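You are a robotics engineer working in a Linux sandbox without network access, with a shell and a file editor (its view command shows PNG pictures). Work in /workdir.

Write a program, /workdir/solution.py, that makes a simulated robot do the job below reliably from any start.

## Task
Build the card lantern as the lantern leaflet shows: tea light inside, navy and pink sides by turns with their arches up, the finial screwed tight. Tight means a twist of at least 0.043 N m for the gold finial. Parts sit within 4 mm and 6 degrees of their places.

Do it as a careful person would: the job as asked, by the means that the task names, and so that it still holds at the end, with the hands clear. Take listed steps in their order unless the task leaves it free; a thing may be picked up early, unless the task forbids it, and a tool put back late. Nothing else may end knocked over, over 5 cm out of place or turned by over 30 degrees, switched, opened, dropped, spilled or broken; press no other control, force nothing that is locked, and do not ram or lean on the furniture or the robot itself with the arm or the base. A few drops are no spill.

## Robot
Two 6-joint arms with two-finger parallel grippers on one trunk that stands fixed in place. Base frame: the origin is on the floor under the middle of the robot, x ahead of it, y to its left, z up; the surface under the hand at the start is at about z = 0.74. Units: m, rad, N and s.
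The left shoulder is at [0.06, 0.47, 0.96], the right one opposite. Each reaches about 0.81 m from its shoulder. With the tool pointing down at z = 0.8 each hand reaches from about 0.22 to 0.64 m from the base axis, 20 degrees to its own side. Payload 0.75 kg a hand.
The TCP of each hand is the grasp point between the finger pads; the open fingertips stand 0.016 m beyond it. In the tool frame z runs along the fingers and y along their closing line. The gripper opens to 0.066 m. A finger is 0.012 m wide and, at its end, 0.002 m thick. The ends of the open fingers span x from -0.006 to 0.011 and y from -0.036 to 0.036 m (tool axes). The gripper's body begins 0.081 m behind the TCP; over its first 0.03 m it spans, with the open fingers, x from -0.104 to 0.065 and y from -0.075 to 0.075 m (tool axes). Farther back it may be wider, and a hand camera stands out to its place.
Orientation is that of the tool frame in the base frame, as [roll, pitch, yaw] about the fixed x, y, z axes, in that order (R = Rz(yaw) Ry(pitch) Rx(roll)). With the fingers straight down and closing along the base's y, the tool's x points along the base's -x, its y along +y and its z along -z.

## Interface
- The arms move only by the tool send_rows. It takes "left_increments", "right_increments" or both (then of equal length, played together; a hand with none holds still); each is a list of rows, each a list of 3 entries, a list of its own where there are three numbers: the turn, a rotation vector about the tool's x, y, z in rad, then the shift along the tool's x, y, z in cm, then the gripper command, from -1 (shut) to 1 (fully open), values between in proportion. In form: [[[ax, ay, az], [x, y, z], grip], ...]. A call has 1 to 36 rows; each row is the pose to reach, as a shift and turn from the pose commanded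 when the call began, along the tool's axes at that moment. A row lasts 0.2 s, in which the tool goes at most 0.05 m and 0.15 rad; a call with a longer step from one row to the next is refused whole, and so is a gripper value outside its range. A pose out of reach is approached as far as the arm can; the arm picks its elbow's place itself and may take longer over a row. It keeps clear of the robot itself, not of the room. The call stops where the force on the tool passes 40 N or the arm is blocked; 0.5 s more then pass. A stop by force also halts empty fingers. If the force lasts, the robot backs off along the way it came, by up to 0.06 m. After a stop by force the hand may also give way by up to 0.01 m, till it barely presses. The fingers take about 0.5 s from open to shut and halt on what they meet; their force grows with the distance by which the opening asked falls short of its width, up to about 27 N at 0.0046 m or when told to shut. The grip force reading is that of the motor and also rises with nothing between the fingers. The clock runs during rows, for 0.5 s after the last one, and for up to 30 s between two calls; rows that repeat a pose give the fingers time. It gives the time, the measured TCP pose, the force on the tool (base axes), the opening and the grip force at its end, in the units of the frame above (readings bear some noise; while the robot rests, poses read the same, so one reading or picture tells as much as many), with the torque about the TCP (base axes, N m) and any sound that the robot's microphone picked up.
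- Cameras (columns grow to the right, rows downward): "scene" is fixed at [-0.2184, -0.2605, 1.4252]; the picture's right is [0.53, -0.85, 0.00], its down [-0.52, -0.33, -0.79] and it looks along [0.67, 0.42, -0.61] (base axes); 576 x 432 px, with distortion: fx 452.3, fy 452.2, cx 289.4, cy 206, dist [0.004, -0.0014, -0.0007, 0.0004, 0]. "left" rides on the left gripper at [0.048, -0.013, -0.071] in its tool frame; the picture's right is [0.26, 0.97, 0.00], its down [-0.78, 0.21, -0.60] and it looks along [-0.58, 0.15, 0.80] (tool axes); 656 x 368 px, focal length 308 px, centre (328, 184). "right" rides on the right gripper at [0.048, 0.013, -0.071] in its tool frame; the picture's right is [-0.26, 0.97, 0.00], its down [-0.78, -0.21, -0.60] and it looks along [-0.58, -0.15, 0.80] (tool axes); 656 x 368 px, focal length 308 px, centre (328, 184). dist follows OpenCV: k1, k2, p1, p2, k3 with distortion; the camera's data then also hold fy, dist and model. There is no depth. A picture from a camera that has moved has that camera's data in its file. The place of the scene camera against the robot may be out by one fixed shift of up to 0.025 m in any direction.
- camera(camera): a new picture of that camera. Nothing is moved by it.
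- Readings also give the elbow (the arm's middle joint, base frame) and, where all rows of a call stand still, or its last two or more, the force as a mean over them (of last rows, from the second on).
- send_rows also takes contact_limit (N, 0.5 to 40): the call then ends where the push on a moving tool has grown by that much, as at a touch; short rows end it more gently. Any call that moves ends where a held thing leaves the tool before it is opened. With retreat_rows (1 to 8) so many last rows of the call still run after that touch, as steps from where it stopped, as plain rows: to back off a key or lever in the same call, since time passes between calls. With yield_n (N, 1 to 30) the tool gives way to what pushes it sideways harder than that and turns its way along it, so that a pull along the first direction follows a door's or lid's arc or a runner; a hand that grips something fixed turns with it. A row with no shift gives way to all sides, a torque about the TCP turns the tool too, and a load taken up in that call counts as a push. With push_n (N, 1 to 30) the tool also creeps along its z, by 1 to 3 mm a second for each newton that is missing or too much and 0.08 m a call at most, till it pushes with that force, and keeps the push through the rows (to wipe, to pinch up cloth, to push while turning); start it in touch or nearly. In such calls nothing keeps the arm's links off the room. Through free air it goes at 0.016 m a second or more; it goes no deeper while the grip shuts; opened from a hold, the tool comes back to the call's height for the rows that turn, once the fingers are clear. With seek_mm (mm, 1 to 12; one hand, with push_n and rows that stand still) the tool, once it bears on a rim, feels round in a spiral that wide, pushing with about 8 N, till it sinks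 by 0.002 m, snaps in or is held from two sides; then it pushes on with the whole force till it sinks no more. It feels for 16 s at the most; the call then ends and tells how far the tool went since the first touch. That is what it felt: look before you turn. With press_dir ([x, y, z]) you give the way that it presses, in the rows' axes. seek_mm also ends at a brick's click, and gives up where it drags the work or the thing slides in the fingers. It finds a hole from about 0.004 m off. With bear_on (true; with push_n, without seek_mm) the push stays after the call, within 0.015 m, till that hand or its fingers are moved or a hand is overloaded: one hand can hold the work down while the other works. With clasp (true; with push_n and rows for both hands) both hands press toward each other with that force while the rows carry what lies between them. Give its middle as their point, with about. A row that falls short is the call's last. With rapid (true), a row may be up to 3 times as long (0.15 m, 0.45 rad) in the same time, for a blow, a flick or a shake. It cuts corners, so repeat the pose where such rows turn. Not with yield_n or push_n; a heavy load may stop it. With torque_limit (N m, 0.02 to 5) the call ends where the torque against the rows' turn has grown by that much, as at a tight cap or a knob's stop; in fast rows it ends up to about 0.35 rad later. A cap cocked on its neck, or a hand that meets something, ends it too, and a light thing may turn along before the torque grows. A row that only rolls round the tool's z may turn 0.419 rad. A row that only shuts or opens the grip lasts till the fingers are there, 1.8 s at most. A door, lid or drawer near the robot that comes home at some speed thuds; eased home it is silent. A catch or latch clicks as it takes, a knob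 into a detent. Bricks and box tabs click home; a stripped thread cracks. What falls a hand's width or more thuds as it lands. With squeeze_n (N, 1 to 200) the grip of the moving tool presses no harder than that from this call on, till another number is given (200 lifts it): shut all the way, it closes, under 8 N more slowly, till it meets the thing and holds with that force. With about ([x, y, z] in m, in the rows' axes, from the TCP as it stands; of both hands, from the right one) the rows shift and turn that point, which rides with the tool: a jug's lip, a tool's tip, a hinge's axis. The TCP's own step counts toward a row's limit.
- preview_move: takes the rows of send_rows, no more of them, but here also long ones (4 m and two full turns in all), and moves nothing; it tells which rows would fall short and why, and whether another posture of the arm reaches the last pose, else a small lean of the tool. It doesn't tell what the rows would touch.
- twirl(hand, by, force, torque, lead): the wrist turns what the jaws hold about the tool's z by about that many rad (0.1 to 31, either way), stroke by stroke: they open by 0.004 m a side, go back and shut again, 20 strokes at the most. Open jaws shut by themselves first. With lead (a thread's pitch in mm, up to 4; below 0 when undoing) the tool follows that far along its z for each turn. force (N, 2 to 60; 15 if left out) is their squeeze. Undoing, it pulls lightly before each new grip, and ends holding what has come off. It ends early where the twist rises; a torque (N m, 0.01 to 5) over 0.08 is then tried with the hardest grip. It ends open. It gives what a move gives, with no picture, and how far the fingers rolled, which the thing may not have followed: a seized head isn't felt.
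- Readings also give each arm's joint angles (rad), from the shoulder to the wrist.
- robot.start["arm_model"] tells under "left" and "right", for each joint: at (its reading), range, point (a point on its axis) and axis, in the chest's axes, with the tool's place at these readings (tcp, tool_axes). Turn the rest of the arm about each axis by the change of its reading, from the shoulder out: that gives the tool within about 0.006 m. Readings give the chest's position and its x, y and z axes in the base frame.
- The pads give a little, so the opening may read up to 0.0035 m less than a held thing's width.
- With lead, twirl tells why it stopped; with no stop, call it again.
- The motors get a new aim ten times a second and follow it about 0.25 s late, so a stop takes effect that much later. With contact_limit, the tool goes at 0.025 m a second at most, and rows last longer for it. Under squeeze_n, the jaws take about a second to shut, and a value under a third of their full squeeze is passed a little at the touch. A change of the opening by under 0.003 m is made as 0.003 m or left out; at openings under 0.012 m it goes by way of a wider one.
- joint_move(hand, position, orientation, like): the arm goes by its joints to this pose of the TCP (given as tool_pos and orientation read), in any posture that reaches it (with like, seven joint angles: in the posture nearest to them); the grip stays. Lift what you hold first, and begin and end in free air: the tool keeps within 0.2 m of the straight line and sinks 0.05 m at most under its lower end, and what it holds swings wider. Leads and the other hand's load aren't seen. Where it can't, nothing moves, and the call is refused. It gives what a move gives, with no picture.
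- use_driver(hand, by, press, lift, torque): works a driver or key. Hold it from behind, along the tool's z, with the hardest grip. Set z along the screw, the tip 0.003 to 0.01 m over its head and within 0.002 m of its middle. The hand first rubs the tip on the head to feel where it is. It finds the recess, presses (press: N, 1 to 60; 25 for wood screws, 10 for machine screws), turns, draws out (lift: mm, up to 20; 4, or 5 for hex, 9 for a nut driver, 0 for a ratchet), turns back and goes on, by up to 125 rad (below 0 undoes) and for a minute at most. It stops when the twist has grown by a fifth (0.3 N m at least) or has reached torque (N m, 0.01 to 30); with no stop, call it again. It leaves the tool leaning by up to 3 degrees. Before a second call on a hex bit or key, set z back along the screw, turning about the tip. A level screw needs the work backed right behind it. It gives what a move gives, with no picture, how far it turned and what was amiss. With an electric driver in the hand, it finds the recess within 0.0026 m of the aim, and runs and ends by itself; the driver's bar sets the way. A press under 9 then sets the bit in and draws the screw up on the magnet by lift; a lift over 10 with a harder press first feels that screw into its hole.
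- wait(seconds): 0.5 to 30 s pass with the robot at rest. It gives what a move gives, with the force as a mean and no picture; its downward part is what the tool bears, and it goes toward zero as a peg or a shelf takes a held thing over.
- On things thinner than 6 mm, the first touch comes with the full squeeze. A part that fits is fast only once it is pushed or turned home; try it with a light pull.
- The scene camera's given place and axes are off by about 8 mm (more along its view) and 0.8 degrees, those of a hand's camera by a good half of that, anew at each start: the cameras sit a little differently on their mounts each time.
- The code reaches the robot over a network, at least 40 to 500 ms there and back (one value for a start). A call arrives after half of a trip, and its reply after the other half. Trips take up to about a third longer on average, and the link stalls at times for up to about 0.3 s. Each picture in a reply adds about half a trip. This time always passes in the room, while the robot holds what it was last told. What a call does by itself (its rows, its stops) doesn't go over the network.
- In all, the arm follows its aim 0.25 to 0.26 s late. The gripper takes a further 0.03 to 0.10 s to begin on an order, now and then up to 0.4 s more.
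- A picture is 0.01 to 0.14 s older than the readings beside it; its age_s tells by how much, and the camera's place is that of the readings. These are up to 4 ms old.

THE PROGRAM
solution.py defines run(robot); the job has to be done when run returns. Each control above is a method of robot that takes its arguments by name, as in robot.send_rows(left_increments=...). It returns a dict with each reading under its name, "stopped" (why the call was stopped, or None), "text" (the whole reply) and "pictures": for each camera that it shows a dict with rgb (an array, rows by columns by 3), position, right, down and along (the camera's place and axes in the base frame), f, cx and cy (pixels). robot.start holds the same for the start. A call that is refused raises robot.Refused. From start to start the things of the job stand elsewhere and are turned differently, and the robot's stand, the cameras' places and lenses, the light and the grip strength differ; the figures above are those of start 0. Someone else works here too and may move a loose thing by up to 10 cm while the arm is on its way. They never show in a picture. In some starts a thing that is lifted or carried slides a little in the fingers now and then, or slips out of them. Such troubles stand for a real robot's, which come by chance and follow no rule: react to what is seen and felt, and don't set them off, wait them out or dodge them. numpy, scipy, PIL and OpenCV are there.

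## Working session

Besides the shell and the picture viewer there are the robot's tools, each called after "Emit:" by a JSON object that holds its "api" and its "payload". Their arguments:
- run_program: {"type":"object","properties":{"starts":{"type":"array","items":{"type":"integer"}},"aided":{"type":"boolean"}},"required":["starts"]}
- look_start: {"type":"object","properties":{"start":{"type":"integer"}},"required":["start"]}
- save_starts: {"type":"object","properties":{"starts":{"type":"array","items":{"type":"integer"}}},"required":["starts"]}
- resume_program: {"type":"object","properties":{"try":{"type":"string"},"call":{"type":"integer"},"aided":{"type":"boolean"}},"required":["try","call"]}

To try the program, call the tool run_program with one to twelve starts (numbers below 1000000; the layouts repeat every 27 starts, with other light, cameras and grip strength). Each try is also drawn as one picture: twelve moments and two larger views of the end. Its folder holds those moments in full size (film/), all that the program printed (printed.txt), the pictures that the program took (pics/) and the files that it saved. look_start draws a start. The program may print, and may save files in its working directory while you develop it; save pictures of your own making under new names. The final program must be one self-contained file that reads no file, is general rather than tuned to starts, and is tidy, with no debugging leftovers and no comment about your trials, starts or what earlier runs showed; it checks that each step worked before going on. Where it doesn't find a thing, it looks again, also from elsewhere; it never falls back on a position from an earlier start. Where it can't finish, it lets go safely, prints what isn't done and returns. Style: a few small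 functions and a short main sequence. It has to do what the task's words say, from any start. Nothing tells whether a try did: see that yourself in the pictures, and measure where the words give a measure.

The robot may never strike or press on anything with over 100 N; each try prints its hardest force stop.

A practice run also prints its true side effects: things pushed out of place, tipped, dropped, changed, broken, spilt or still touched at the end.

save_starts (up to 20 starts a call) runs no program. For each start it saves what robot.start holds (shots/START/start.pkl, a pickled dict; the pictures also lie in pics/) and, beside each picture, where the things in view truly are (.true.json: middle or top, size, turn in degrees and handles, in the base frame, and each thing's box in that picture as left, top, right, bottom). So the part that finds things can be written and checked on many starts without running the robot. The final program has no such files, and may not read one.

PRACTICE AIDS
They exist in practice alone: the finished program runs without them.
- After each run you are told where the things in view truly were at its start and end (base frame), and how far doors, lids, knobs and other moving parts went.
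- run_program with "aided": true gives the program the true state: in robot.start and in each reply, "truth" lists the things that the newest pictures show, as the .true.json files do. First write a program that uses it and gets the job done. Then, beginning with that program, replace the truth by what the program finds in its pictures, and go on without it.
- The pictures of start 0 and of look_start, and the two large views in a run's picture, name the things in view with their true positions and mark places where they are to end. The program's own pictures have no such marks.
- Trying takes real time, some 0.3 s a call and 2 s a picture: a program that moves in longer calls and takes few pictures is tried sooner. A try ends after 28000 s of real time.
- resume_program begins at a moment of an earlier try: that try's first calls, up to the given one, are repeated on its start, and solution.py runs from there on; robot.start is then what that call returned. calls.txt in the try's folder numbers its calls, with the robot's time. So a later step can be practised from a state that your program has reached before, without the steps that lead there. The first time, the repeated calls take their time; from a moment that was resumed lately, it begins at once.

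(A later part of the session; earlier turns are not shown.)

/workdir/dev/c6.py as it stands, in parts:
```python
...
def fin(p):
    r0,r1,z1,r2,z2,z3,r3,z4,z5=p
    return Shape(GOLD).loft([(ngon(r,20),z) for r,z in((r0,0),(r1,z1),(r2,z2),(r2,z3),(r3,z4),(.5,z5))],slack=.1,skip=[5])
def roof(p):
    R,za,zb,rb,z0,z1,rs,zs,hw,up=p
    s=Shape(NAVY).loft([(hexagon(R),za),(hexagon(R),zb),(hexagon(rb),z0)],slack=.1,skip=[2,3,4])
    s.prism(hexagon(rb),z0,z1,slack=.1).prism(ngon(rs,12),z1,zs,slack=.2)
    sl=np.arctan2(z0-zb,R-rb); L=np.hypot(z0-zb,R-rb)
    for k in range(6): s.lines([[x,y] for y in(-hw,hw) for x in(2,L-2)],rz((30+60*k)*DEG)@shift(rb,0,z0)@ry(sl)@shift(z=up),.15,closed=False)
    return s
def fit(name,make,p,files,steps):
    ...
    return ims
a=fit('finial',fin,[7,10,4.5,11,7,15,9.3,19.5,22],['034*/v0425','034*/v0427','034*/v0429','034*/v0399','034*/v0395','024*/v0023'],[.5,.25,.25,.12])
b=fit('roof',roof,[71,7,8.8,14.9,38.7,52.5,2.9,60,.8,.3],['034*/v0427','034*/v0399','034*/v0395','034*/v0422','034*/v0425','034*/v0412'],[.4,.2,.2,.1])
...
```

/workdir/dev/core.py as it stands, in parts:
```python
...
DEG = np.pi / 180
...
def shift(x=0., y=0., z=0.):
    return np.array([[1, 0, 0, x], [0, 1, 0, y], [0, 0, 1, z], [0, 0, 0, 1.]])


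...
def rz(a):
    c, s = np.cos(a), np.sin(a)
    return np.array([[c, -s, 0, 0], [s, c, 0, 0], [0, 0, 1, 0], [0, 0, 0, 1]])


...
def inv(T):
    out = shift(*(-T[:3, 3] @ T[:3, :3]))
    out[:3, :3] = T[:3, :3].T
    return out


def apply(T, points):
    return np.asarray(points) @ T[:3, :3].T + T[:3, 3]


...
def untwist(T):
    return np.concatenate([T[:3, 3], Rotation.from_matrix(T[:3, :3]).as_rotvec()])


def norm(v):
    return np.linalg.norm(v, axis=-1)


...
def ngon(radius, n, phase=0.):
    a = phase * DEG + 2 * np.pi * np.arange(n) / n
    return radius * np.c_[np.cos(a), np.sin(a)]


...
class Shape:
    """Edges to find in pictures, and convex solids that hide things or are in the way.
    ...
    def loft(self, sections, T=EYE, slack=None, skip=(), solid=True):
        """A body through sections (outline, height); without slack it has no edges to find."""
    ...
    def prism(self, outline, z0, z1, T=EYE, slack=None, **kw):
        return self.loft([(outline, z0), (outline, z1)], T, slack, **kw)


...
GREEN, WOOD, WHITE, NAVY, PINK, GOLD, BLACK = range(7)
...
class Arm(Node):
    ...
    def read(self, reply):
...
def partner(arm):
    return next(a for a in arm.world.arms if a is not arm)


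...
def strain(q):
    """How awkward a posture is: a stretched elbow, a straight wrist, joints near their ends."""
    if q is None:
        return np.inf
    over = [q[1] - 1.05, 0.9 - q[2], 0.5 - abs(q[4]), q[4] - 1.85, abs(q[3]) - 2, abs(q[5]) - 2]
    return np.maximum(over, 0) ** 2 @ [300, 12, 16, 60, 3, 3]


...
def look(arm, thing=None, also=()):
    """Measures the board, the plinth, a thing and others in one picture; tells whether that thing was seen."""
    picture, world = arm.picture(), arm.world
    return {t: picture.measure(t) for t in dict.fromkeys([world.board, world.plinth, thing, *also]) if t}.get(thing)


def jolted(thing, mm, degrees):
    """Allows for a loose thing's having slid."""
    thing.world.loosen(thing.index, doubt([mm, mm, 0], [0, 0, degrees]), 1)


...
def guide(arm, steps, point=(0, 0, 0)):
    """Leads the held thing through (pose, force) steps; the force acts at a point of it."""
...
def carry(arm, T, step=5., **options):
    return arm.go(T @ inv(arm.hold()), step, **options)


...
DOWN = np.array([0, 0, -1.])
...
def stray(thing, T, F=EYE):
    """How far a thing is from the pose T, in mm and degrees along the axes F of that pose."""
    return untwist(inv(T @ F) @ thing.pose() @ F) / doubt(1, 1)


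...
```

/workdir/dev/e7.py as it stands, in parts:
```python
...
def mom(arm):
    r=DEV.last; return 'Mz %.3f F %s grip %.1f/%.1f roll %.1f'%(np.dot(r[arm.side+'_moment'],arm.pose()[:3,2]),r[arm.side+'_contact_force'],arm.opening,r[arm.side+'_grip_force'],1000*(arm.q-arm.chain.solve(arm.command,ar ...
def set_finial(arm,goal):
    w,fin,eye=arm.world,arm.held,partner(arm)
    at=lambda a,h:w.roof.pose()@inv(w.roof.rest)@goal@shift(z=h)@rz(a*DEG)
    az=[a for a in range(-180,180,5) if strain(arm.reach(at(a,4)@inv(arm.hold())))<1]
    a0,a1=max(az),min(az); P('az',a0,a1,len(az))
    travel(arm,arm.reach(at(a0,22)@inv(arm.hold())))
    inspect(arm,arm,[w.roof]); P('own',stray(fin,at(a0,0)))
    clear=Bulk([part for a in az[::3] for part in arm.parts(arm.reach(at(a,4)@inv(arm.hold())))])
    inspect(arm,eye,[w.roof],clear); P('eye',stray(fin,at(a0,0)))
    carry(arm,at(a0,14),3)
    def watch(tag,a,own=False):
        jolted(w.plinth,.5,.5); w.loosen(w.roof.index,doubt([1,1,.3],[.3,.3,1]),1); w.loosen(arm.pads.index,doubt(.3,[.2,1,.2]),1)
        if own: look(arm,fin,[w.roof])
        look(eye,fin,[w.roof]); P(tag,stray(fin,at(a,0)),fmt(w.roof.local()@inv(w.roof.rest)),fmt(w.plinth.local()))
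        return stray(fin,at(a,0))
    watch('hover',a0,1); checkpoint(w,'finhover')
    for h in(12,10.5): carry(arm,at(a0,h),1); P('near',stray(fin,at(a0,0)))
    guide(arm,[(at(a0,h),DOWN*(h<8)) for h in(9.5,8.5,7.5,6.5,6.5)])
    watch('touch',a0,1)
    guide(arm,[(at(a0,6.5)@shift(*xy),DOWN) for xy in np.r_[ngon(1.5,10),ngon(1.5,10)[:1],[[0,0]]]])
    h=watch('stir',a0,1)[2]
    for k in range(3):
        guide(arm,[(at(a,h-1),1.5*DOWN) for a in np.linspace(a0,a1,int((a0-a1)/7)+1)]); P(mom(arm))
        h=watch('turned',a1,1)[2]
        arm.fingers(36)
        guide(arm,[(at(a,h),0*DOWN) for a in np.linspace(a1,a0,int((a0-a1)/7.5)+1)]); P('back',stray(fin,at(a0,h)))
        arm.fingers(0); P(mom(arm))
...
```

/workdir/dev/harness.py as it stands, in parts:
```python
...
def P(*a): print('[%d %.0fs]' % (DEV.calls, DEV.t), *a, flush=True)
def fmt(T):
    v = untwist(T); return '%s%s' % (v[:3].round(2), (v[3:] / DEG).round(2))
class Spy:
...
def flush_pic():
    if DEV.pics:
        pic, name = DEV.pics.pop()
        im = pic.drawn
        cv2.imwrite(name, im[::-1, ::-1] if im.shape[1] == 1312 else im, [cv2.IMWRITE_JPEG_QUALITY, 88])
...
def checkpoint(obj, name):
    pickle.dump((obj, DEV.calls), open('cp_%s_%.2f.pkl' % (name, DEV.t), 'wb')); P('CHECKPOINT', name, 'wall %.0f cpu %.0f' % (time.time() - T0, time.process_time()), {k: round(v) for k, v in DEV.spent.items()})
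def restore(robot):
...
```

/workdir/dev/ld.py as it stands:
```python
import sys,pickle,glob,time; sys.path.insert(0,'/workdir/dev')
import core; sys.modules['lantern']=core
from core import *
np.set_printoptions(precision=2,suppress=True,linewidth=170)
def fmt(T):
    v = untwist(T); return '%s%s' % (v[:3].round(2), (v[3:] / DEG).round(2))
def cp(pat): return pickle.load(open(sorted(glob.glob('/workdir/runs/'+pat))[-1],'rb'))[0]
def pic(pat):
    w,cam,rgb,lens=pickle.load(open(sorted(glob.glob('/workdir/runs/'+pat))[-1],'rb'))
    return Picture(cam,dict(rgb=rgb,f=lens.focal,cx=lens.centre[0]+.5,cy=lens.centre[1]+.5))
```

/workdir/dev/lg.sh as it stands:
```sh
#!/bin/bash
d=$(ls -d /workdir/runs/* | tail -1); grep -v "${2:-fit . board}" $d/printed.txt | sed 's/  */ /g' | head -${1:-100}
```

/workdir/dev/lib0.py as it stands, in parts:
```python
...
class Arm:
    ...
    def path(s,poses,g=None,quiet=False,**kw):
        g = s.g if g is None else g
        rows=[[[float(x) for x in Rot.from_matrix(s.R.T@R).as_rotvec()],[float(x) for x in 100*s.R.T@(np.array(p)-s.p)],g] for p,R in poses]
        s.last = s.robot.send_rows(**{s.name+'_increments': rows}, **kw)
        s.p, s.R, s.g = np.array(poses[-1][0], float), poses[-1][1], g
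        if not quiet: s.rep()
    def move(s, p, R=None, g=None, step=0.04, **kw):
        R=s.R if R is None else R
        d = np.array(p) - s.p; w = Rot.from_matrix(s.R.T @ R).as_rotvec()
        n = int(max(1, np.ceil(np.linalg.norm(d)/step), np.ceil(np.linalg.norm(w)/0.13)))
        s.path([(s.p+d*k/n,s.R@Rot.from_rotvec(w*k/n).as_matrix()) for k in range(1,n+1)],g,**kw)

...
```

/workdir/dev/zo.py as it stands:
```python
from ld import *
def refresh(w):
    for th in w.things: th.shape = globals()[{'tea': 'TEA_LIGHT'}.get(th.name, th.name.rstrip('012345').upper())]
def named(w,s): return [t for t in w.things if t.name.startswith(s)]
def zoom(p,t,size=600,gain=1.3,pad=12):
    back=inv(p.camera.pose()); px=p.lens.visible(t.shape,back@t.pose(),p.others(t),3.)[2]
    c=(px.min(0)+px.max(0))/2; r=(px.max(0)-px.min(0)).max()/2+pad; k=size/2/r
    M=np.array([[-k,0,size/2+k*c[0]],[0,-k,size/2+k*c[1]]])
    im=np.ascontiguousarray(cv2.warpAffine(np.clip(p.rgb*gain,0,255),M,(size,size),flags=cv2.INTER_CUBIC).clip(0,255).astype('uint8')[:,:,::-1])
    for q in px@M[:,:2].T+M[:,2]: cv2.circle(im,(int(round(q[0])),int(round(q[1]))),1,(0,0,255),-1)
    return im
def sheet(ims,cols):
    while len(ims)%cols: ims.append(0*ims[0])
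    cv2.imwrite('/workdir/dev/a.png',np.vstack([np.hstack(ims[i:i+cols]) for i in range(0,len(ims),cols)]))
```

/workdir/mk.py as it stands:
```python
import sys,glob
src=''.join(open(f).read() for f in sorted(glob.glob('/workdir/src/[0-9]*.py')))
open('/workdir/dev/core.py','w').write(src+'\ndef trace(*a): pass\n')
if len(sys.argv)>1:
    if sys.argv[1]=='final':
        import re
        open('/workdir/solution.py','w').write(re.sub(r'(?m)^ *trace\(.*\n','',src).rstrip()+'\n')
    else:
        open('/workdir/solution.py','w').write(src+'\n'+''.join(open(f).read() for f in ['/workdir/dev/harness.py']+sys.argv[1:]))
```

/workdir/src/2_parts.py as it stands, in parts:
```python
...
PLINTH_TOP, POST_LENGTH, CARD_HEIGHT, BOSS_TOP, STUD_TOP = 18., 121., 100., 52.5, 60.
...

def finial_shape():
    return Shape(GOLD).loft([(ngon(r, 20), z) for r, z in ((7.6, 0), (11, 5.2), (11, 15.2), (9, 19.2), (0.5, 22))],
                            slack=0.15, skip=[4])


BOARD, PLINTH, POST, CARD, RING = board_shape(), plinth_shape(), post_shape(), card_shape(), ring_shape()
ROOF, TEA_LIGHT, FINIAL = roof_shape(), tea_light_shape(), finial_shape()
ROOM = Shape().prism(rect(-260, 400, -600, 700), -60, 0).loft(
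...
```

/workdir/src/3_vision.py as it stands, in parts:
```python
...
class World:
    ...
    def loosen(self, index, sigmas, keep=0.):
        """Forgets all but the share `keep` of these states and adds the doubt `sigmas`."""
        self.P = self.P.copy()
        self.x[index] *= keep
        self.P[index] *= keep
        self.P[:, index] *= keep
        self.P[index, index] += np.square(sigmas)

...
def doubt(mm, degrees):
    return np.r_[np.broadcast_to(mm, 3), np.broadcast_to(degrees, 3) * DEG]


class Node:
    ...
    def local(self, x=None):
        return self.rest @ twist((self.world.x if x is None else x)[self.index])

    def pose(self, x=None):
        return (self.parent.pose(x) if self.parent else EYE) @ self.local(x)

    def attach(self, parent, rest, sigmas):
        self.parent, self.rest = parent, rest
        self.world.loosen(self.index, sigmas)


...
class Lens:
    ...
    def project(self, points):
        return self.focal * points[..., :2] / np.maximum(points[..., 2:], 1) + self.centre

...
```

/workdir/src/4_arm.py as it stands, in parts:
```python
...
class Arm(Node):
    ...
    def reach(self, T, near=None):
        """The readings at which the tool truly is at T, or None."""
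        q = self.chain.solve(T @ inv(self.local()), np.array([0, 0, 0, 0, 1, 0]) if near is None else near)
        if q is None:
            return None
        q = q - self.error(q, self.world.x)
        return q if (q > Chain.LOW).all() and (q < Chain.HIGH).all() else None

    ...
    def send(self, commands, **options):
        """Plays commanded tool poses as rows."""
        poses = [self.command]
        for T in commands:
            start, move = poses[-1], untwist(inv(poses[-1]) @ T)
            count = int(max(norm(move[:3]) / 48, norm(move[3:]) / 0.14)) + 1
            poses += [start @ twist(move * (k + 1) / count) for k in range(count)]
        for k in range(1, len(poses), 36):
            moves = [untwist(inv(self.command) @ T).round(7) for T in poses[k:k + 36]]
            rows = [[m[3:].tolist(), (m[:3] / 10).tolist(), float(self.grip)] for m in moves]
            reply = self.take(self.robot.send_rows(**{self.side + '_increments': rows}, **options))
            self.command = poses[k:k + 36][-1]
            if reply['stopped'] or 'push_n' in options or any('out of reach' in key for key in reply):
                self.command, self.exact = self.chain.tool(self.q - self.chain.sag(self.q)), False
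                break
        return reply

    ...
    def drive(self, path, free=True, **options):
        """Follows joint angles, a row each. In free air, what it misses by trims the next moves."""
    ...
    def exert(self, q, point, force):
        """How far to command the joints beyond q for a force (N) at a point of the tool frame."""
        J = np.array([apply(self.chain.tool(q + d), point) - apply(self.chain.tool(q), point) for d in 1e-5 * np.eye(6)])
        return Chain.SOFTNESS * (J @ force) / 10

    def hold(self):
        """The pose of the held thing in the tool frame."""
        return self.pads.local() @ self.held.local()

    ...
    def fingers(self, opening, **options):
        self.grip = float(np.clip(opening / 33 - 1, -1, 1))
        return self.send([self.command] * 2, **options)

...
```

Emit:
{"api": "resume_program", "payload": {"try": "034_start0", "call": 422}}

```text
start 0: the program crashed; ended at 1062 s after 37 calls; force stops 0; side effects: none; picture: runs/035_start0/film.png
truly, at the start (base frame, m): grooved post middle [0.518, 0.171, 0.81], turned -60.0 degrees; grooved post middle [0.518, 0.223, 0.81], turned -60.0 degrees; grooved post middle [0.518, 0.275, 0.81], turned -60.0 degrees; grooved post middle [0.576, 0.171, 0.81], turned -60.0 degrees; grooved post middle [0.576, 0.223, 0.81], turned -60.0 degrees; grooved post middle [0.576, 0.275, 0.81], turned -60.0 degrees; navy star side middle [0.514, -0.12, 0.8], turned -90.0 degrees; pink flower side middle [0.514, -0.196, 0.8], turned -90.0 degrees; navy star side middle [0.514, -0.272, 0.8], turned -90.0 degrees; pink flower side middle [0.58, -0.12, 0.8], turned -90.0 degrees; navy star side middle [0.58, -0.196, 0.8], turned -90.0 degrees; pink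 flower side middle [0.58, -0.272, 0.8], turned -90.0 degrees; battery tea light middle [0.365, 0.052, 0.768], turned -90.0 degrees; crown ring middle [0.385, 0.215, 0.762], turned -90.0 degrees; lantern roof middle [0.347, -0.183, 0.78], turned 177.0 degrees; gold finial middle [0.394, -0.042, 0.761], turned 132.0 degrees
truly, at the end (base frame, m): grooved post middle [0.459, -0.014, 0.815], turned -152.0 degrees; grooved post middle [0.502, -0.041, 0.815], turned -92.0 degrees; grooved post middle [0.506, 0.063, 0.815], turned -152.0 degrees; grooved post middle [0.458, 0.037, 0.815], turned 28.0 degrees; grooved post middle [0.549, 0.036, 0.814], turned -92.0 degrees; pink flower side middle [0.482, 0.05, 0.818], turned -152.0 degrees; navy star side middle [0.458, 0.011, 0.818], turned -91.0 degrees; pink flower side middle [0.48, -0.029, 0.818], turned -32.0 degrees; navy star side middle [0.527, 0.048, 0.818], turned -32.0 degrees; crown ring middle [0.504, 0.011, 0.871], turned 148.0 degrees; lantern roof middle [0.504, 0.011, 0.899], turned 88.0 degrees; gold finial middle [0.504, 0.011, 0.937], turned -160.0 degrees; lantern plinth middle [0.503, 0.009, 0.759], turned -92.0 degrees; lantern project board middle [0.456, 0.009, 0.754], turned -90.0 degrees; lantern leaflet middle [0.837, 0.061, 0.873], turned -101.0 degrees
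oll 2.8
[451 1050s]   fit r finial 0.64 m1 [-0.11  0.14 -0.2 ][-0.    0.15  0.02]
[451 1050s]   fit r finial 0.65 m0 [ 0.24 -0.02 -0.35][-0.24  0.34  0.03]
[451 1050s]   fit r roof 0.72 m3 [-0.83  1.06  0.79][-0.11 -0.    0.19]
[452 1050s]   fit l board 0.89 m0 [-0.04 -0.   -0.  ][ 0.    0.   -0.01]
[452 1050s]   fit l plinth 0.94 m1 [ 0.13 -0.53  0.07][-0.01 -0.   -0.11]
[452 1050s]   fit l finial 0.71 m4 [1.04 0.05 0.06][-0.06  0.05  0.08]
[452 1050s]   fit l finial 0.75 m1 [ 1.48 -0.34  0.01][-0.78 -0.94 -0.06]
[452 1050s]   fit l roof 0.80 m0 [-0.01  0.05  0.07][ 0.05 -0.02  0.02]
[452 1050s] turned [-0.27  0.13  5.37  0.01 -0.63  0.18] [1.47 3.43 0.71][ 0.    0.14 -0.33] [ 1.83 -0.62  0.05][-0.01  0.   -1.45]
[454 1056s] back [-0.27  1.07 -0.08  0.06  0.04 -0.07]
[455 1057s] Mz 0.013 F [-15.3, -10.9, 0.3] grip 20.8/26.7 roll 1.9
[456 1060s] Mz 0.046 F [-10.0, -13.7, 1.9] grip 20.8/26.7 roll 0.2
[457 1060s]   fit r finial 0.53 m23 [-1.5  -0.28 -0.98][-0.    1.27  0.02]
[457 1060s]   fit r finial 0.63 m0 [-2.82 -0.13 -0.27][-0.28  0.58 -0.04]
[457 1060s]   fit r roof 0.73 m1 [-0.72 -1.26  0.22][-0.02  0.    0.24]
[458 1060s]   fit l board 0.77 m0 [-0.06 -0.   -0.  ][ 0.    0.   -0.01]
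[458 1060s]   fit l plinth 0.92 m0 [0.13 0.19 0.05][-0.    0.    0.02]
[458 1060s]   fit l finial 0.52 m2 [ 0.16  0.21 -0.39][-0.15 -0.02 -0.  ]
[458 1060s]   fit l finial 0.68 m2 [ 1.93 -0.29 -0.27][-0.92 -6.46  0.4 ]
[458 1060s]   fit l roof 0.81 m1 [-0.09 -0.12 -0.05][ 0.    0.05 -0.23]
[458 1060s] turned [ 1.59 -0.27  4.97 -1.17 -6.3   0.22] [0.28 3.35 0.72][ 0.02  0.16 -0.38] [ 1.77 -0.44  0.05][-0.01  0.   -1.37]
Traceback (most recent call last):
  File "solution.py", line 1338, in run
    arm,goal=fetch(w,[w.finial],shift(z=118+BOSS_TOP),BY_THE_BARREL); set_finial(arm,goal)
                                                                      ~~~~~~~~~~^^^^^^^^^^
  File "solution.py", line 1331, in set_finial
    guide(arm,[(at(a,h),0*DOWN) for a in np.linspace(a1,a0,int((a0-a1)/7.5)+1)]); P('back',stray(fin,at(a0,h)))
    ~~~~~^^^^^^^^^^^^^^^^^^^^^^^^^^^^^^^^^^^^^^^^^^^^^^^^^^^^^^^^^^^^^^^^^^^^^^^
  File "solution.py", line 1099, in guide
    raise Trouble(f'the {arm.side} arm cannot reach its aim')
lantern.Trouble: the right arm cannot reach its aim
```

```bash
cd /workdir && dev/lg.sh 70 "fit . \(board\|plinth\)" | head -48; ls runs/035_start0/v*.jpg | sed 's/.*v0//;s/.jpg//' | tr '\n' ' '; cd dev; cat > c7.py <<'E'
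from zo import *
import sys
ims=[]
for f in sorted(glob.glob('/workdir/runs/%s*/v*.pkl'%sys.argv[1])):
    p=pic(f[14:]); w=p.world; t=named(w,'finial')[0]; r=named(w,'roof')[0]
    if t.parent is w.board: continue
    c=p.lens.project(apply(inv(p.camera.pose())@t.pose(),[[0,0,5]]))[0]; d=apply(inv(p.camera.pose())@t.pose(),[0,0,5])[2]; k=400/2/(28*308/d)
    M=np.array([[-k,0,200+k*c[0]],[0,-k,200+k*c[1]]])
    im=np.ascontiguousarray(cv2.warpAffine(np.clip(p.rgb*1.5,0,255),M,(400,400),flags=cv2.INTER_CUBIC).clip(0,255).astype('uint8')[:,:,::-1])
    cv2.putText(im,f[-7:-4],(5,20),0,.6,(0,255,255),2); ims.append(im)
a,b=map(int,sys.argv[2:4]) if len(sys.argv)>2 else (0,99)
sheet(ims[a:b],4)
E
python c7.py 035
```

```text
[422 995s] restored /workdir/runs/034_start0/cp_roof_994.50.pkl 0.011000000000000228
[422 995s] PLAN 1.8 finial right [-4. 0. 20.] az 100 tilt 40 -> right [-4. 0. 20.] az 80 tilt 40
[425 1006s] fit r finial 0.74 m1 [-1.14 1.19 -0.05][-0.02 0.04 -0.24]
[425 1006s] fit r finial 0.75 m0 [-1.2 1.2 -0.02][-0.01 0.05 -2.68]
[427 1010s] grab finial 21.1
[428 1013s] az 15 -80 20
[430 1020s] fit r finial 0.65 m2 [0.51 0.4 0.45][-0.24 -0.17 0.24]
[430 1020s] fit r finial 0.68 m1 [0.57 0.38 0.44][-0.31 -0.22 0.37]
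[430 1020s] fit r roof 0.69 m4 [0.8 0.82 1.16][-0.08 -0.05 0.16]
[430 1020s] own [ 1.82 1.6 21.86 -0.19 -0.44 0.07]
[430 1020s] station left [-0.31 0.27 1.55 -0.67 1.18 1.44] 1.7456035443259785
[432 1023s] fit l finial 0.66 m1 [-0.42 0.31 -0.06][-0.25 1.05 -0.05]
[432 1023s] fit l finial 0.67 m3 [ 2.22 -0.76 0.67][-1.58 1.22 0.06]
[432 1023s] fit l roof 0.79 m7 [-0.09 0.74 -0.39][ 0.06 -0.06 -0.02]
[432 1023s] eye [ 0.64 1.7 22.07 -0.34 0.53 0.07]
[434 1025s] fit r finial 0.68 m1 [ 0.75 -0.04 0.19][ 0.07 -0.97 -0.01]
[434 1025s] fit r finial 0.69 m0 [ 0.87 -0.07 0.17][ 0.05 -1.15 -0.03]
[434 1025s] fit r roof 0.70 m0 [ 0.15 -0.27 0.07][-0.06 -0.01 0.16]
[435 1025s] fit l finial 0.63 m2 [ 0.16 0.08 -0.28][-0.12 0.05 0.11]
[435 1025s] fit l finial 0.62 m1 [ 3.36 -0.29 0.65][-0.83 0.57 0.03]
[435 1025s] fit l roof 0.77 m2 [-0.38 0.06 -0.13][-0.04 0.01 -0.06]
[435 1025s] hover [ 1.19 -0.5 15.04 -0.06 -1.02 -0.15] [ 0.98 -0.22 0.18][-0.07 -0.02 0.21] [ 1.06 -0.26 0.05][-0.01 0. -1.41]
[435 1025s] CHECKPOINT finhover wall 99 cpu 10 {'send_rows': 26, 'camera': 4}
[436 1027s] near [-0.47 -0.15 13.22 0.22 -0.29 -0.21]
[437 1029s] near [ 0.39 -1.97 12.36 -0.55 -0.17 0.04]
[439 1030s] fit r finial 0.71 m0 [ 0.04 0.04 -0.01][ 0. -0.1 0.04]
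[439 1030s] fit r finial 0.71 m0 [ 0.07 0.02 -0.02][-0.04 -0.12 0.08]
[439 1030s] fit r roof 0.65 m1 [-0.67 0.85 -0.06][ 0.06 -0.06 -0.29]
[440 1030s] fit l finial 0.63 m0 [ 0.13 -0.09 -0.06][-0.01 0.13 0.16]
[440 1030s] fit l finial 0.63 m0 [1.44 0.17 0.44][ 0.03 0.56 -0.1 ]
[440 1030s] fit l roof 0.75 m3 [-0.41 0.06 -0.23][-0.02 0.08 0.04]
[440 1030s] touch [-0.31 0.08 5.95 -0.16 -0.12 0.54] [ 1.33 0.67 -0.01][-0.06 -0.05 0.07] [1.12 0.22 0.05][-0.01 0. -1.53]
[442 1034s] fit r finial 0.73 m0 [ 0.07 -0. -0. ][-0.01 -0.27 0.03]
[442 1034s] fit r finial 0.73 m0 [0.06 0. 0.02][ 0. -0.37 0.05]
[442 1034s] fit r roof 0.64 m1 [-0.62 0.24 0.03][-0.09 -0.01 -0.36]
[443 1034s] fit l finial 0.69 m12 [-0.4 0.1 0.56][-0.03 -0.4 0.07]
[443 1034s] fit l finial 0.71 m0 [ 0.71 -0.09 1.08][-0.44 -0.2 -0.06]
[443 1034s] fit l roof 0.78 m2 [ 0.25 -0.06 0.19][ 0.01 -0. -0.02]
[443 1034s] stir [-0.24 0.12 5.93 -0.1 -0.68 0.67] [0.69 1.58 0.38][-0.1 0.01 -0.34] [ 1.56 -0.42 0.05][-0.01 0. -1.47]
[444 1039s] Mz 0.080 F [-8.2, -13.5, 2.2] grip 21.1/26.5 roll 7.9
[445 1039s] fit r finial 0.69 m0 [ 0.07 -0.13 -0.11][-0.03 -0.01 0.01]
[445 1039s] fit r finial 0.70 m0 [ 0.17 -0.17 -0.18][-0.09 0.1 -0.05]
[445 1039s] fit r roof 0.73 m1 [-0.48 -0.71 0.26][-0.01 0.22 -0.09]
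[446 1039s] fit l finial 0.68 m1 [ 0.39 0.27 -0.2 ][-0.05 0.06 0.06]
[446 1039s] fit l finial 0.72 m0 [ 1.23 -0.14 -0.41][-0.34 -2.51 0.25]
[446 1039s] fit l roof 0.81 m1 [ 0.06 0.32 -0.07][ 0.05 0.01 -0.15]
[446 1039s] turned [-0.33 0. 5.74 -0.21 -0.54 0.41] [0.47 2.23 0.29][ 0.07 0.08 -0.62] [ 1.67 -0.31 0.05][-0.01 0. -1.38]
[448 1045s] back [-2.01 0.44 0.27 0.33 0.22 -0.21]
425 430 432 434 435 439 440 442 443 445 446 451 452 457 458 
```

View /workdir/dev/a.png

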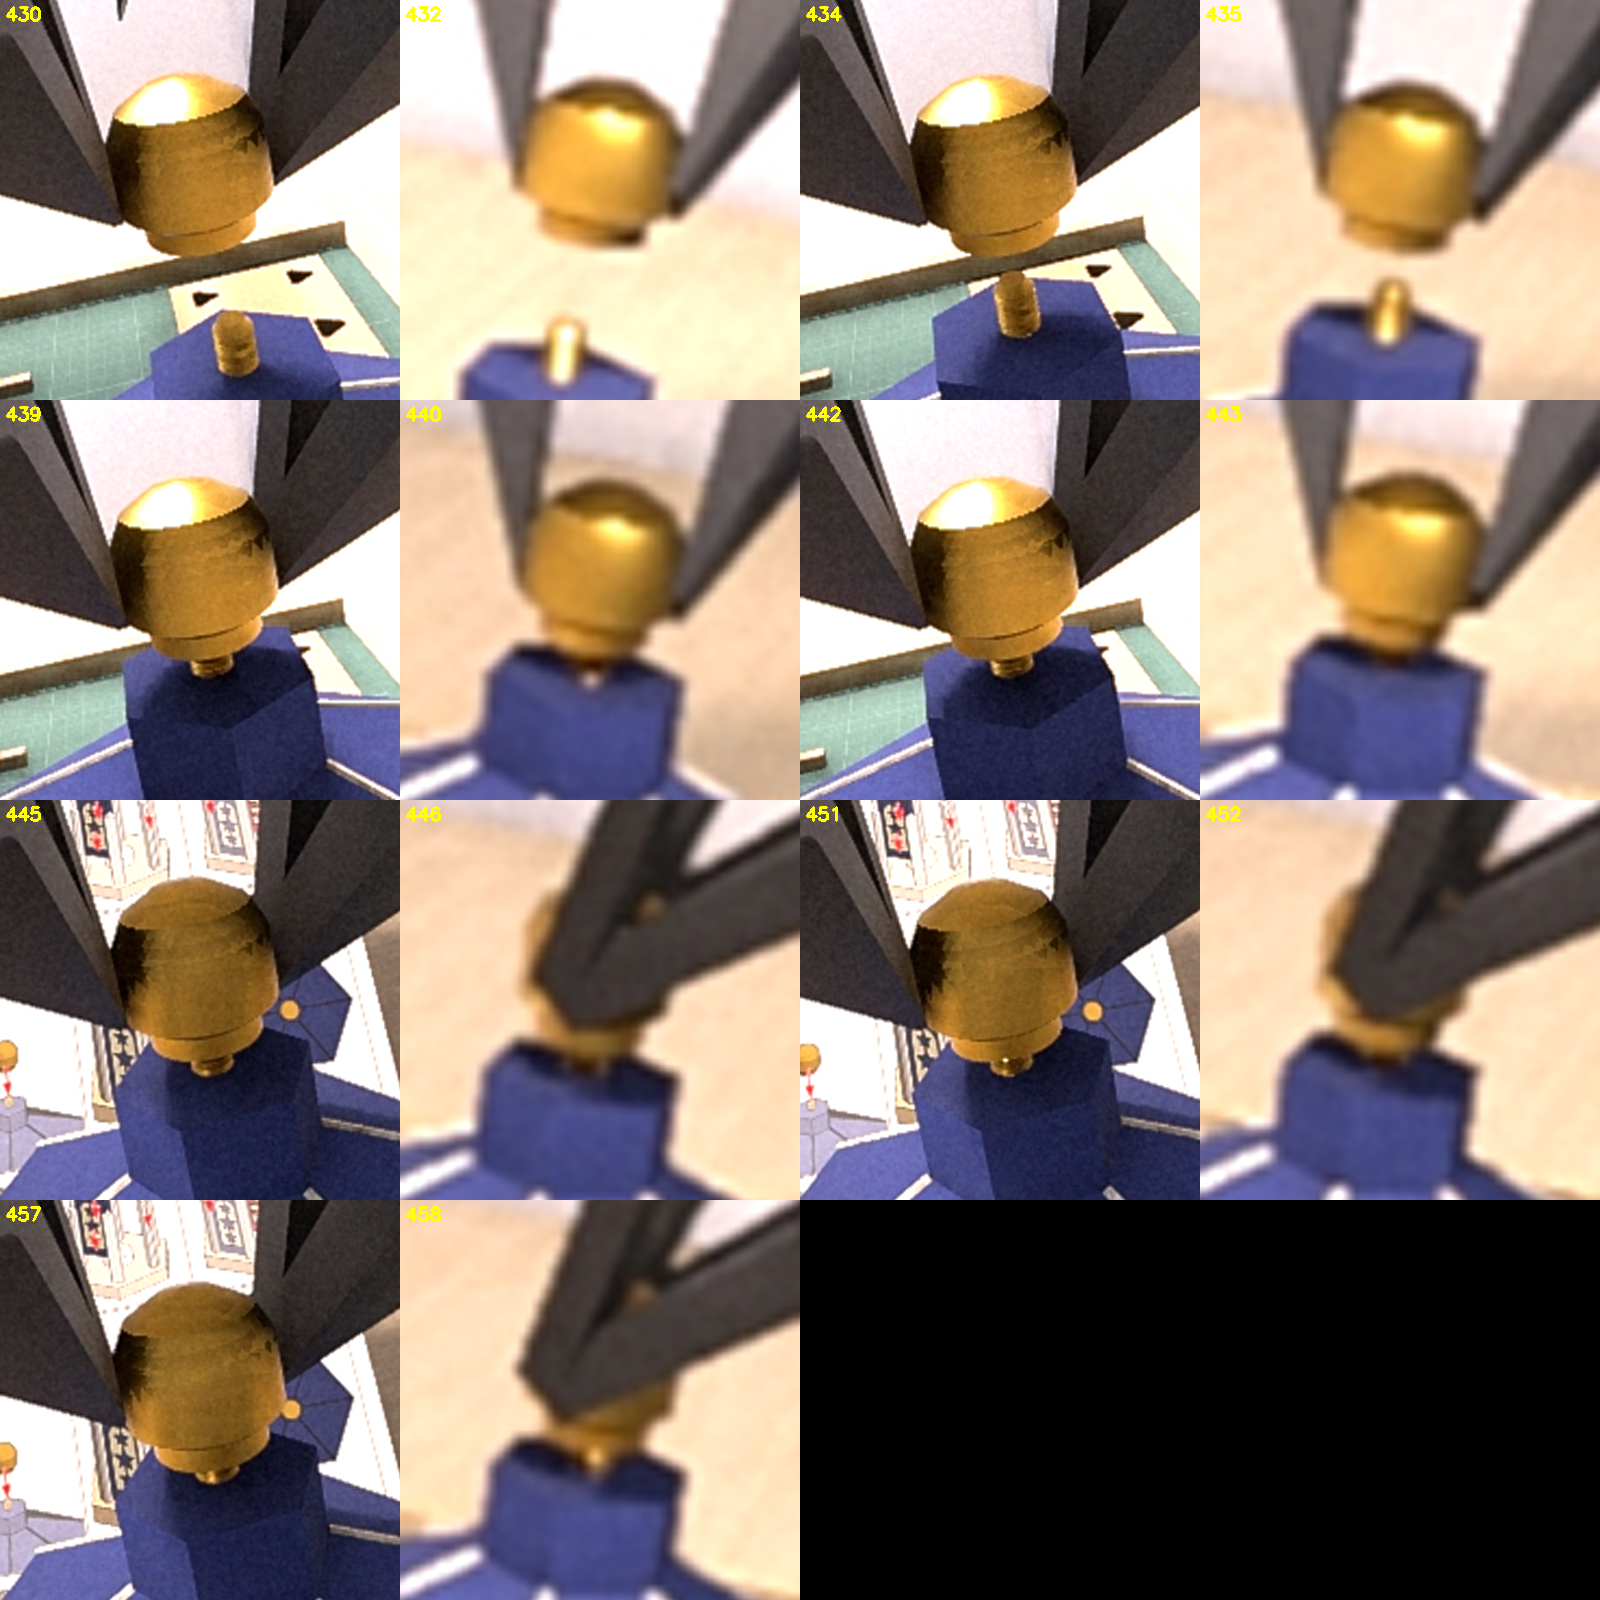

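```bash
cd /workdir/dev && python - <<'E'
s=open('c6.py').read()
s=s[:s.index("a=fit('finial'")]
s=s.replace('''    r0,r1,z1,r2,z2,z3,r3,z4,z5=p
    return Shape(GOLD).loft([(ngon(r,20),z) for r,z in((r0,0),(r1,z1),(r2,z2),(r2,z3),(r3,z4),(.5,z5))],slack=.1,skip=[5])''','''    r0,r1,z1,r2,z2,z3,r3,z4,r4,z5=p
    return Shape(GOLD).prism(ngon(r0,20),0,z1,slack=.1,skip=[1]).loft([(ngon(r,20),z) for r,z in((r1,z1),(r2,z2),(r2,z3),(r3,z4),(r4,z5))],slack=.1)''')
s+="a=fit('finial',fin,[7.5,10,3.5,11,8,14,9.05,19.25,3,22],['034*/v0425','034*/v0427','034*/v0399','034*/v0395','035*/v0425','035*/v0430','035*/v0432','035*/v0434','035*/v0435','035*/v0439','035*/v0445','035*/v0440'],[.5,.25,.25,.12]); sheet(a,4)\n"
open('c6.py','w').write(s)
E
time python c6.py
```

```text
[0.79 0.78 0.68 0.73 0.64 0.58 0.69 0.59 0.64 0.63 0.62 0.76] ['[-0.19  0.26  0.18][ 0.07 -0.   -0.35]', '[-0.08  0.07  0.11][0.12 0.04 0.55]', '[-0.08  0.21  0.  ][-0.02 -0.04  0.53]', '[-0.21 -0.14  0.1 ][ 0.06  0.06 -0.89]', '[-0.02 -0.02  0.01][-0.08  0.03  0.41]', '[-0.2  -0.02  0.01][-0.08  0.14 -0.06]', '[-0.03 -0.62  0.1 ][0.08 0.02 0.15]', '[-0.43  0.03  0.18][ 0.02 -0.24  0.04]', '[-0.35  0.51 -0.24][-0.03 -0.03  0.02]', '[-0.71  0.25  0.32][ 0.13 -0.3  -0.04]', '[-0.82  0.38  0.53][ 0.01 -0.42 -0.08]', '[0.56 0.45 0.03][-0.03 -0.06  0.04]']
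0.5 [ 8.    9.    3.5  11.    8.   14.    9.05 19.25  3.   21.5 ] 0.7145729788458395
0.25 [ 8.    9.    3.5  11.    8.   14.    9.05 19.25  3.25 21.5 ] 0.7172918752786112
0.25 [ 8.    9.    3.5  11.    8.   14.    9.05 19.25  3.25 21.5 ] 0.7172918752786112
0.12 [ 8.    9.    3.62 11.    8.   14.12  9.05 19.13  3.25 21.5 ] 0.7248900481342426
[0.7  0.71 0.77 0.79 0.67 0.74 0.75 0.75 0.72 0.76 0.64 0.69] ['[ 0.1  -0.04  0.07][-0.08 -0.07 -0.07]', '[-0.01 -0.01  0.15][0.06 0.02 0.59]', '[-0.15  1.19 -0.26][-0.07 -0.11 -1.07]', '[ 0.22  0.22 -0.06][0.09 0.05 1.68]', '[ 0.18 -0.04  0.01][-0.07  0.04  0.27]', '[0.21 0.01 0.08][ 0.04 -0.17 -0.12]', '[-0.21 -0.46  0.19][0.05 0.11 0.11]', '[ 0.49 -0.09 -0.07][ 0.01 -0.14 -0.08]', '[-0.51  0.25 -0.05][-0.14  0.04  0.12]', '[ 0.38 -0.11 -0.03][-0.04 -0.07 -0.04]', '[ 0.21 -0.03  0.05][-0.04 -0.08 -0.23]', '[ 0.48 -0.05  0.14][-0.05 -0.07  0.15]']
real	0m8.071s
user	0m10.283s
sys	0m0.712s
```

View /workdir/dev/a.png

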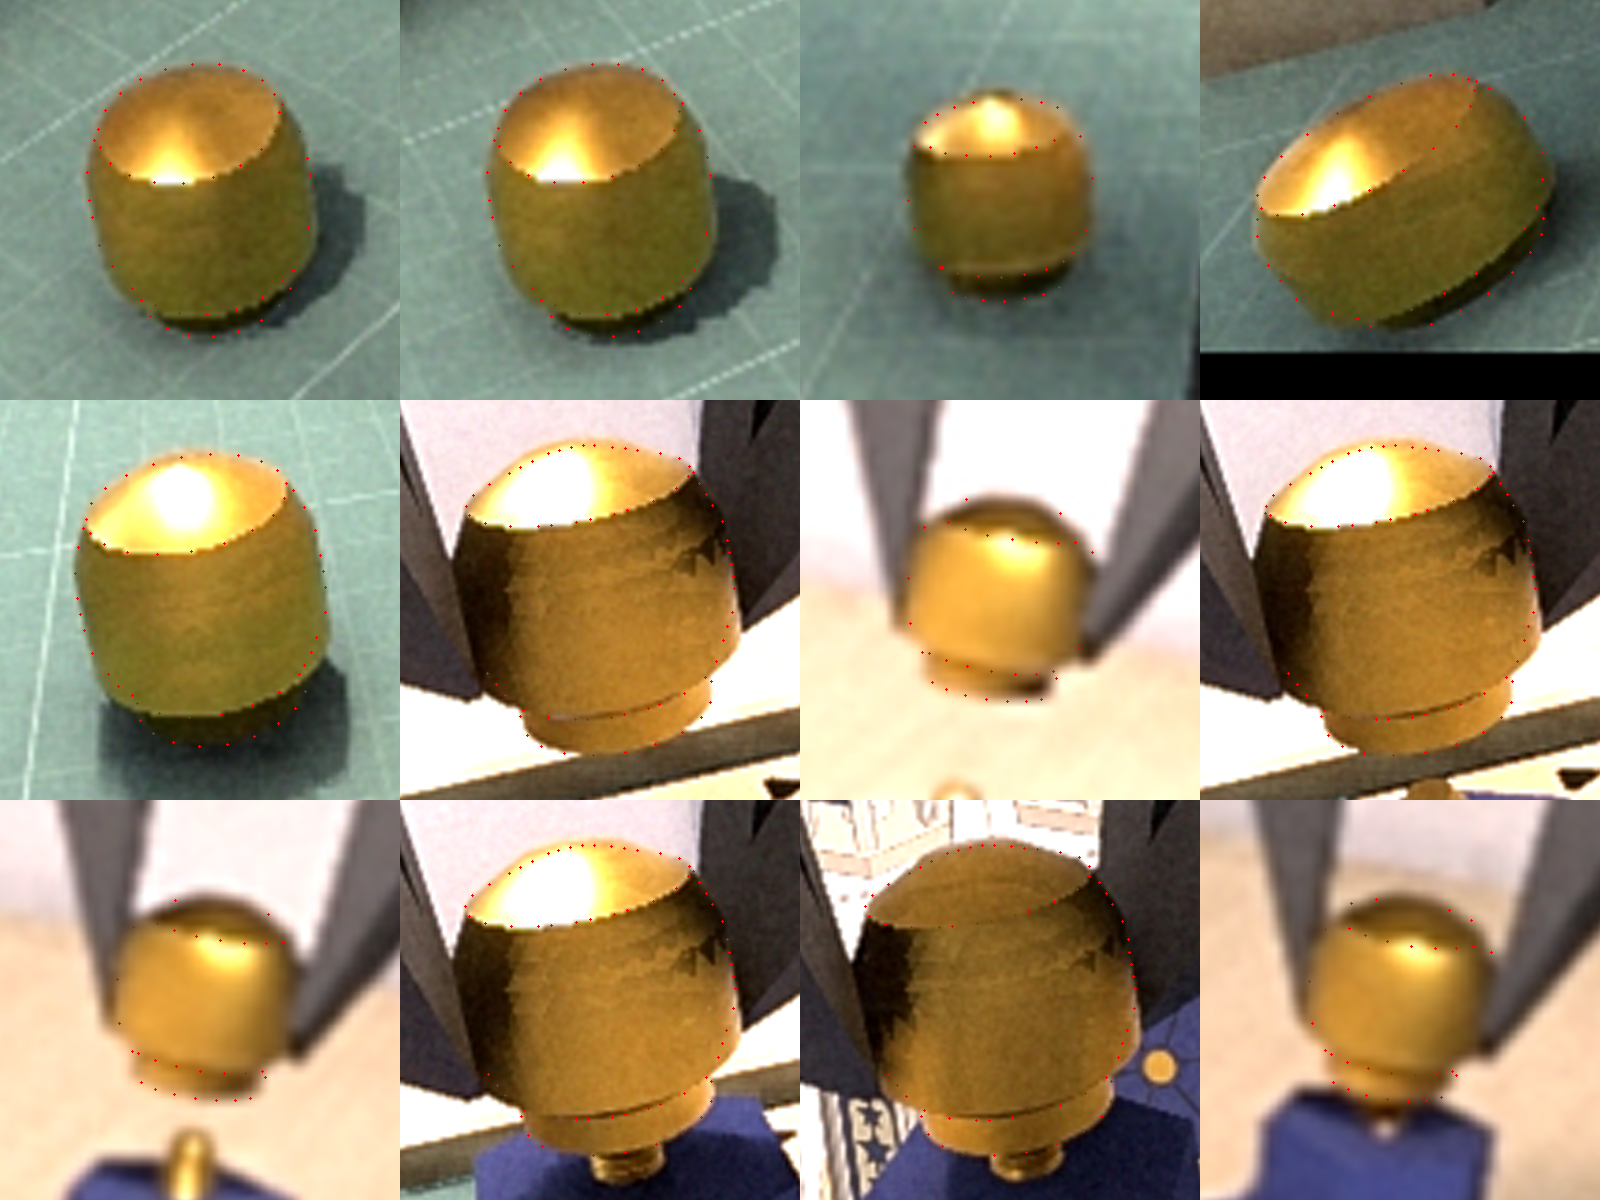

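```bash
cd /workdir && python - <<'E'
p='src/2_parts.py'; s=open(p).read()
a=s.index('def finial_shape'); b=s.index('BOARD, PLINTH, POST')
s=s[:a]+'''def finial_shape():
    profile = (9.2, 3.6), (11, 7.5), (11, 14.3), (9.05, 19.2), (4.8, 21.3), (0.5, 22.1)
    s = Shape(GOLD).loft([(ngon(r, 20), z) for r, z in profile], slack=0.15, skip=[5])
    return s.prism(ngon(7.8, 20), 0, 3.6, slack=0.15, skip=[1])


'''+s[b:]
open(p,'w').write(s)
p='src/4_arm.py'; s=open(p).read()
s=s.replace("norm(move[3:]) / 0.14)","norm(move[3:]) / 0.149)")
open(p,'w').write(s)
s=open('dev/e7.py').read()
s=s[:s.index('def set_finial')]+'''
def engage(arm,goal):
    w,fin=arm.world,arm.held
    at=lambda a,h:w.roof.pose()@inv(w.roof.rest)@goal@shift(z=h)@rz(a*DEG)
    az=[a for a in range(-180,180,5) if strain(arm.reach(at(a,4)@inv(arm.hold())))<2]
    a0,a1=max(az),min(az); P('az',a0,a1,len(az))
    def watch(tag,a):
        jolted(w.plinth,.5,.5); w.loosen(w.roof.index,doubt([1,1,.3],[.3,.3,1]),1); w.loosen(arm.pads.index,doubt(.2,[.2,.5,.2]),1)
        look(arm,fin,[w.roof]); P(tag,stray(fin,at(a,0)),fmt(w.roof.local()@inv(w.roof.rest)),fmt(w.plinth.local()))
        return stray(fin,at(a,0))
    for h in(12,10.5): carry(arm,at(a0,h),1); P('near',stray(fin,at(a0,0)))
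    guide(arm,[(at(a0,h),DOWN*(h<8)) for h in(9.5,8.5,7.5,6.5,6,6)])
    h=watch('touch',a0)[2]
    guide(arm,[(at(a,h-.5),1.5*DOWN) for a in np.linspace(a0,a1,int((a0-a1)/7.5)+2)]); P(mom(arm))
    h=watch('turned',a1)[2]
    w.fin=dict(G=inv(arm.hold()),a0=a0,a1=a1,goal=goal,side=arm.side)
    fin.attach(w.roof,inv(w.roof.rest)@goal,doubt([.1,.1,6],[.5,.5,.1])); arm.held=None; w.x[fin.index[2]]=h
def strokes(w,arm):
    fin,eye=w.finial,partner(arm); G,a0,a1,goal=[w.fin[k] for k in('G','a0','a1','goal')]
    def swing(a,b,force):
        h=w.x[fin.index[2]]; q=arm.q; path=[]
        for x in np.linspace(a,b,int(abs(a-b)/7.5)+2)[1:]:
            q=arm.reach(w.plinth.pose()@goal@shift(z=h)@rz(x*DEG)@G,q); path.append(q+arm.exert(q,[0,0,8],force*DOWN))
        arm.drive(path,not force)
    def relaxed(both):
        jolted(w.plinth,1,2); w.loosen(w.roof.index,doubt([1,1,.3],[.3,.3,2]),1); w.loosen(fin.index,doubt([0,0,.5],0),1)
        if both: look(eye,w.roof,[fin])
        look(arm,w.roof,[fin]); P('H %.2f'%w.x[fin.index[2]],fmt(w.roof.local()@inv(w.roof.rest)),fmt(w.plinth.local()))
    a=a1
    for k in range(30):
        arm.fingers(36); swing(a,a0,0)
        if k%2==0 or w.x[fin.index[2]]<1.5: relaxed(w.x[fin.index[2]]<1.5)
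        if w.x[fin.index[2]]<.8: break
        arm.fingers(0); swing(a0,a1,1.); a=a1; P(mom(arm))
    checkpoint(w,'low')
    for k in range(9):
        arm.fingers(0,squeeze_n=8); m=(a0+a1)/2
        swing(a0,m,1.); P(mom(arm)); swing(m,a1,1.); P(mom(arm)); look(eye,w.roof); P('held',fmt(w.roof.local()@inv(w.roof.rest)))
        arm.fingers(36); swing(a1,a0,0); relaxed(1)
        if abs(untwist(w.plinth.local())[5])>15*DEG: break
        if k>3: break
    checkpoint(w,'soft')
def run(robot):
    robot=Spy(robot); w=restore(robot)
    try:
        L,R=w.arms; L.robot=R.robot=robot
        if R.held: engage(R,shift(z=118+BOSS_TOP)@rz(80*DEG))
        strokes(w,R)
    finally: flush_pic()
'''
open('dev/e7.py','w').write(s)
E
python mk.py dev/e0.py dev/e7.py
```

```text
(no output)
```

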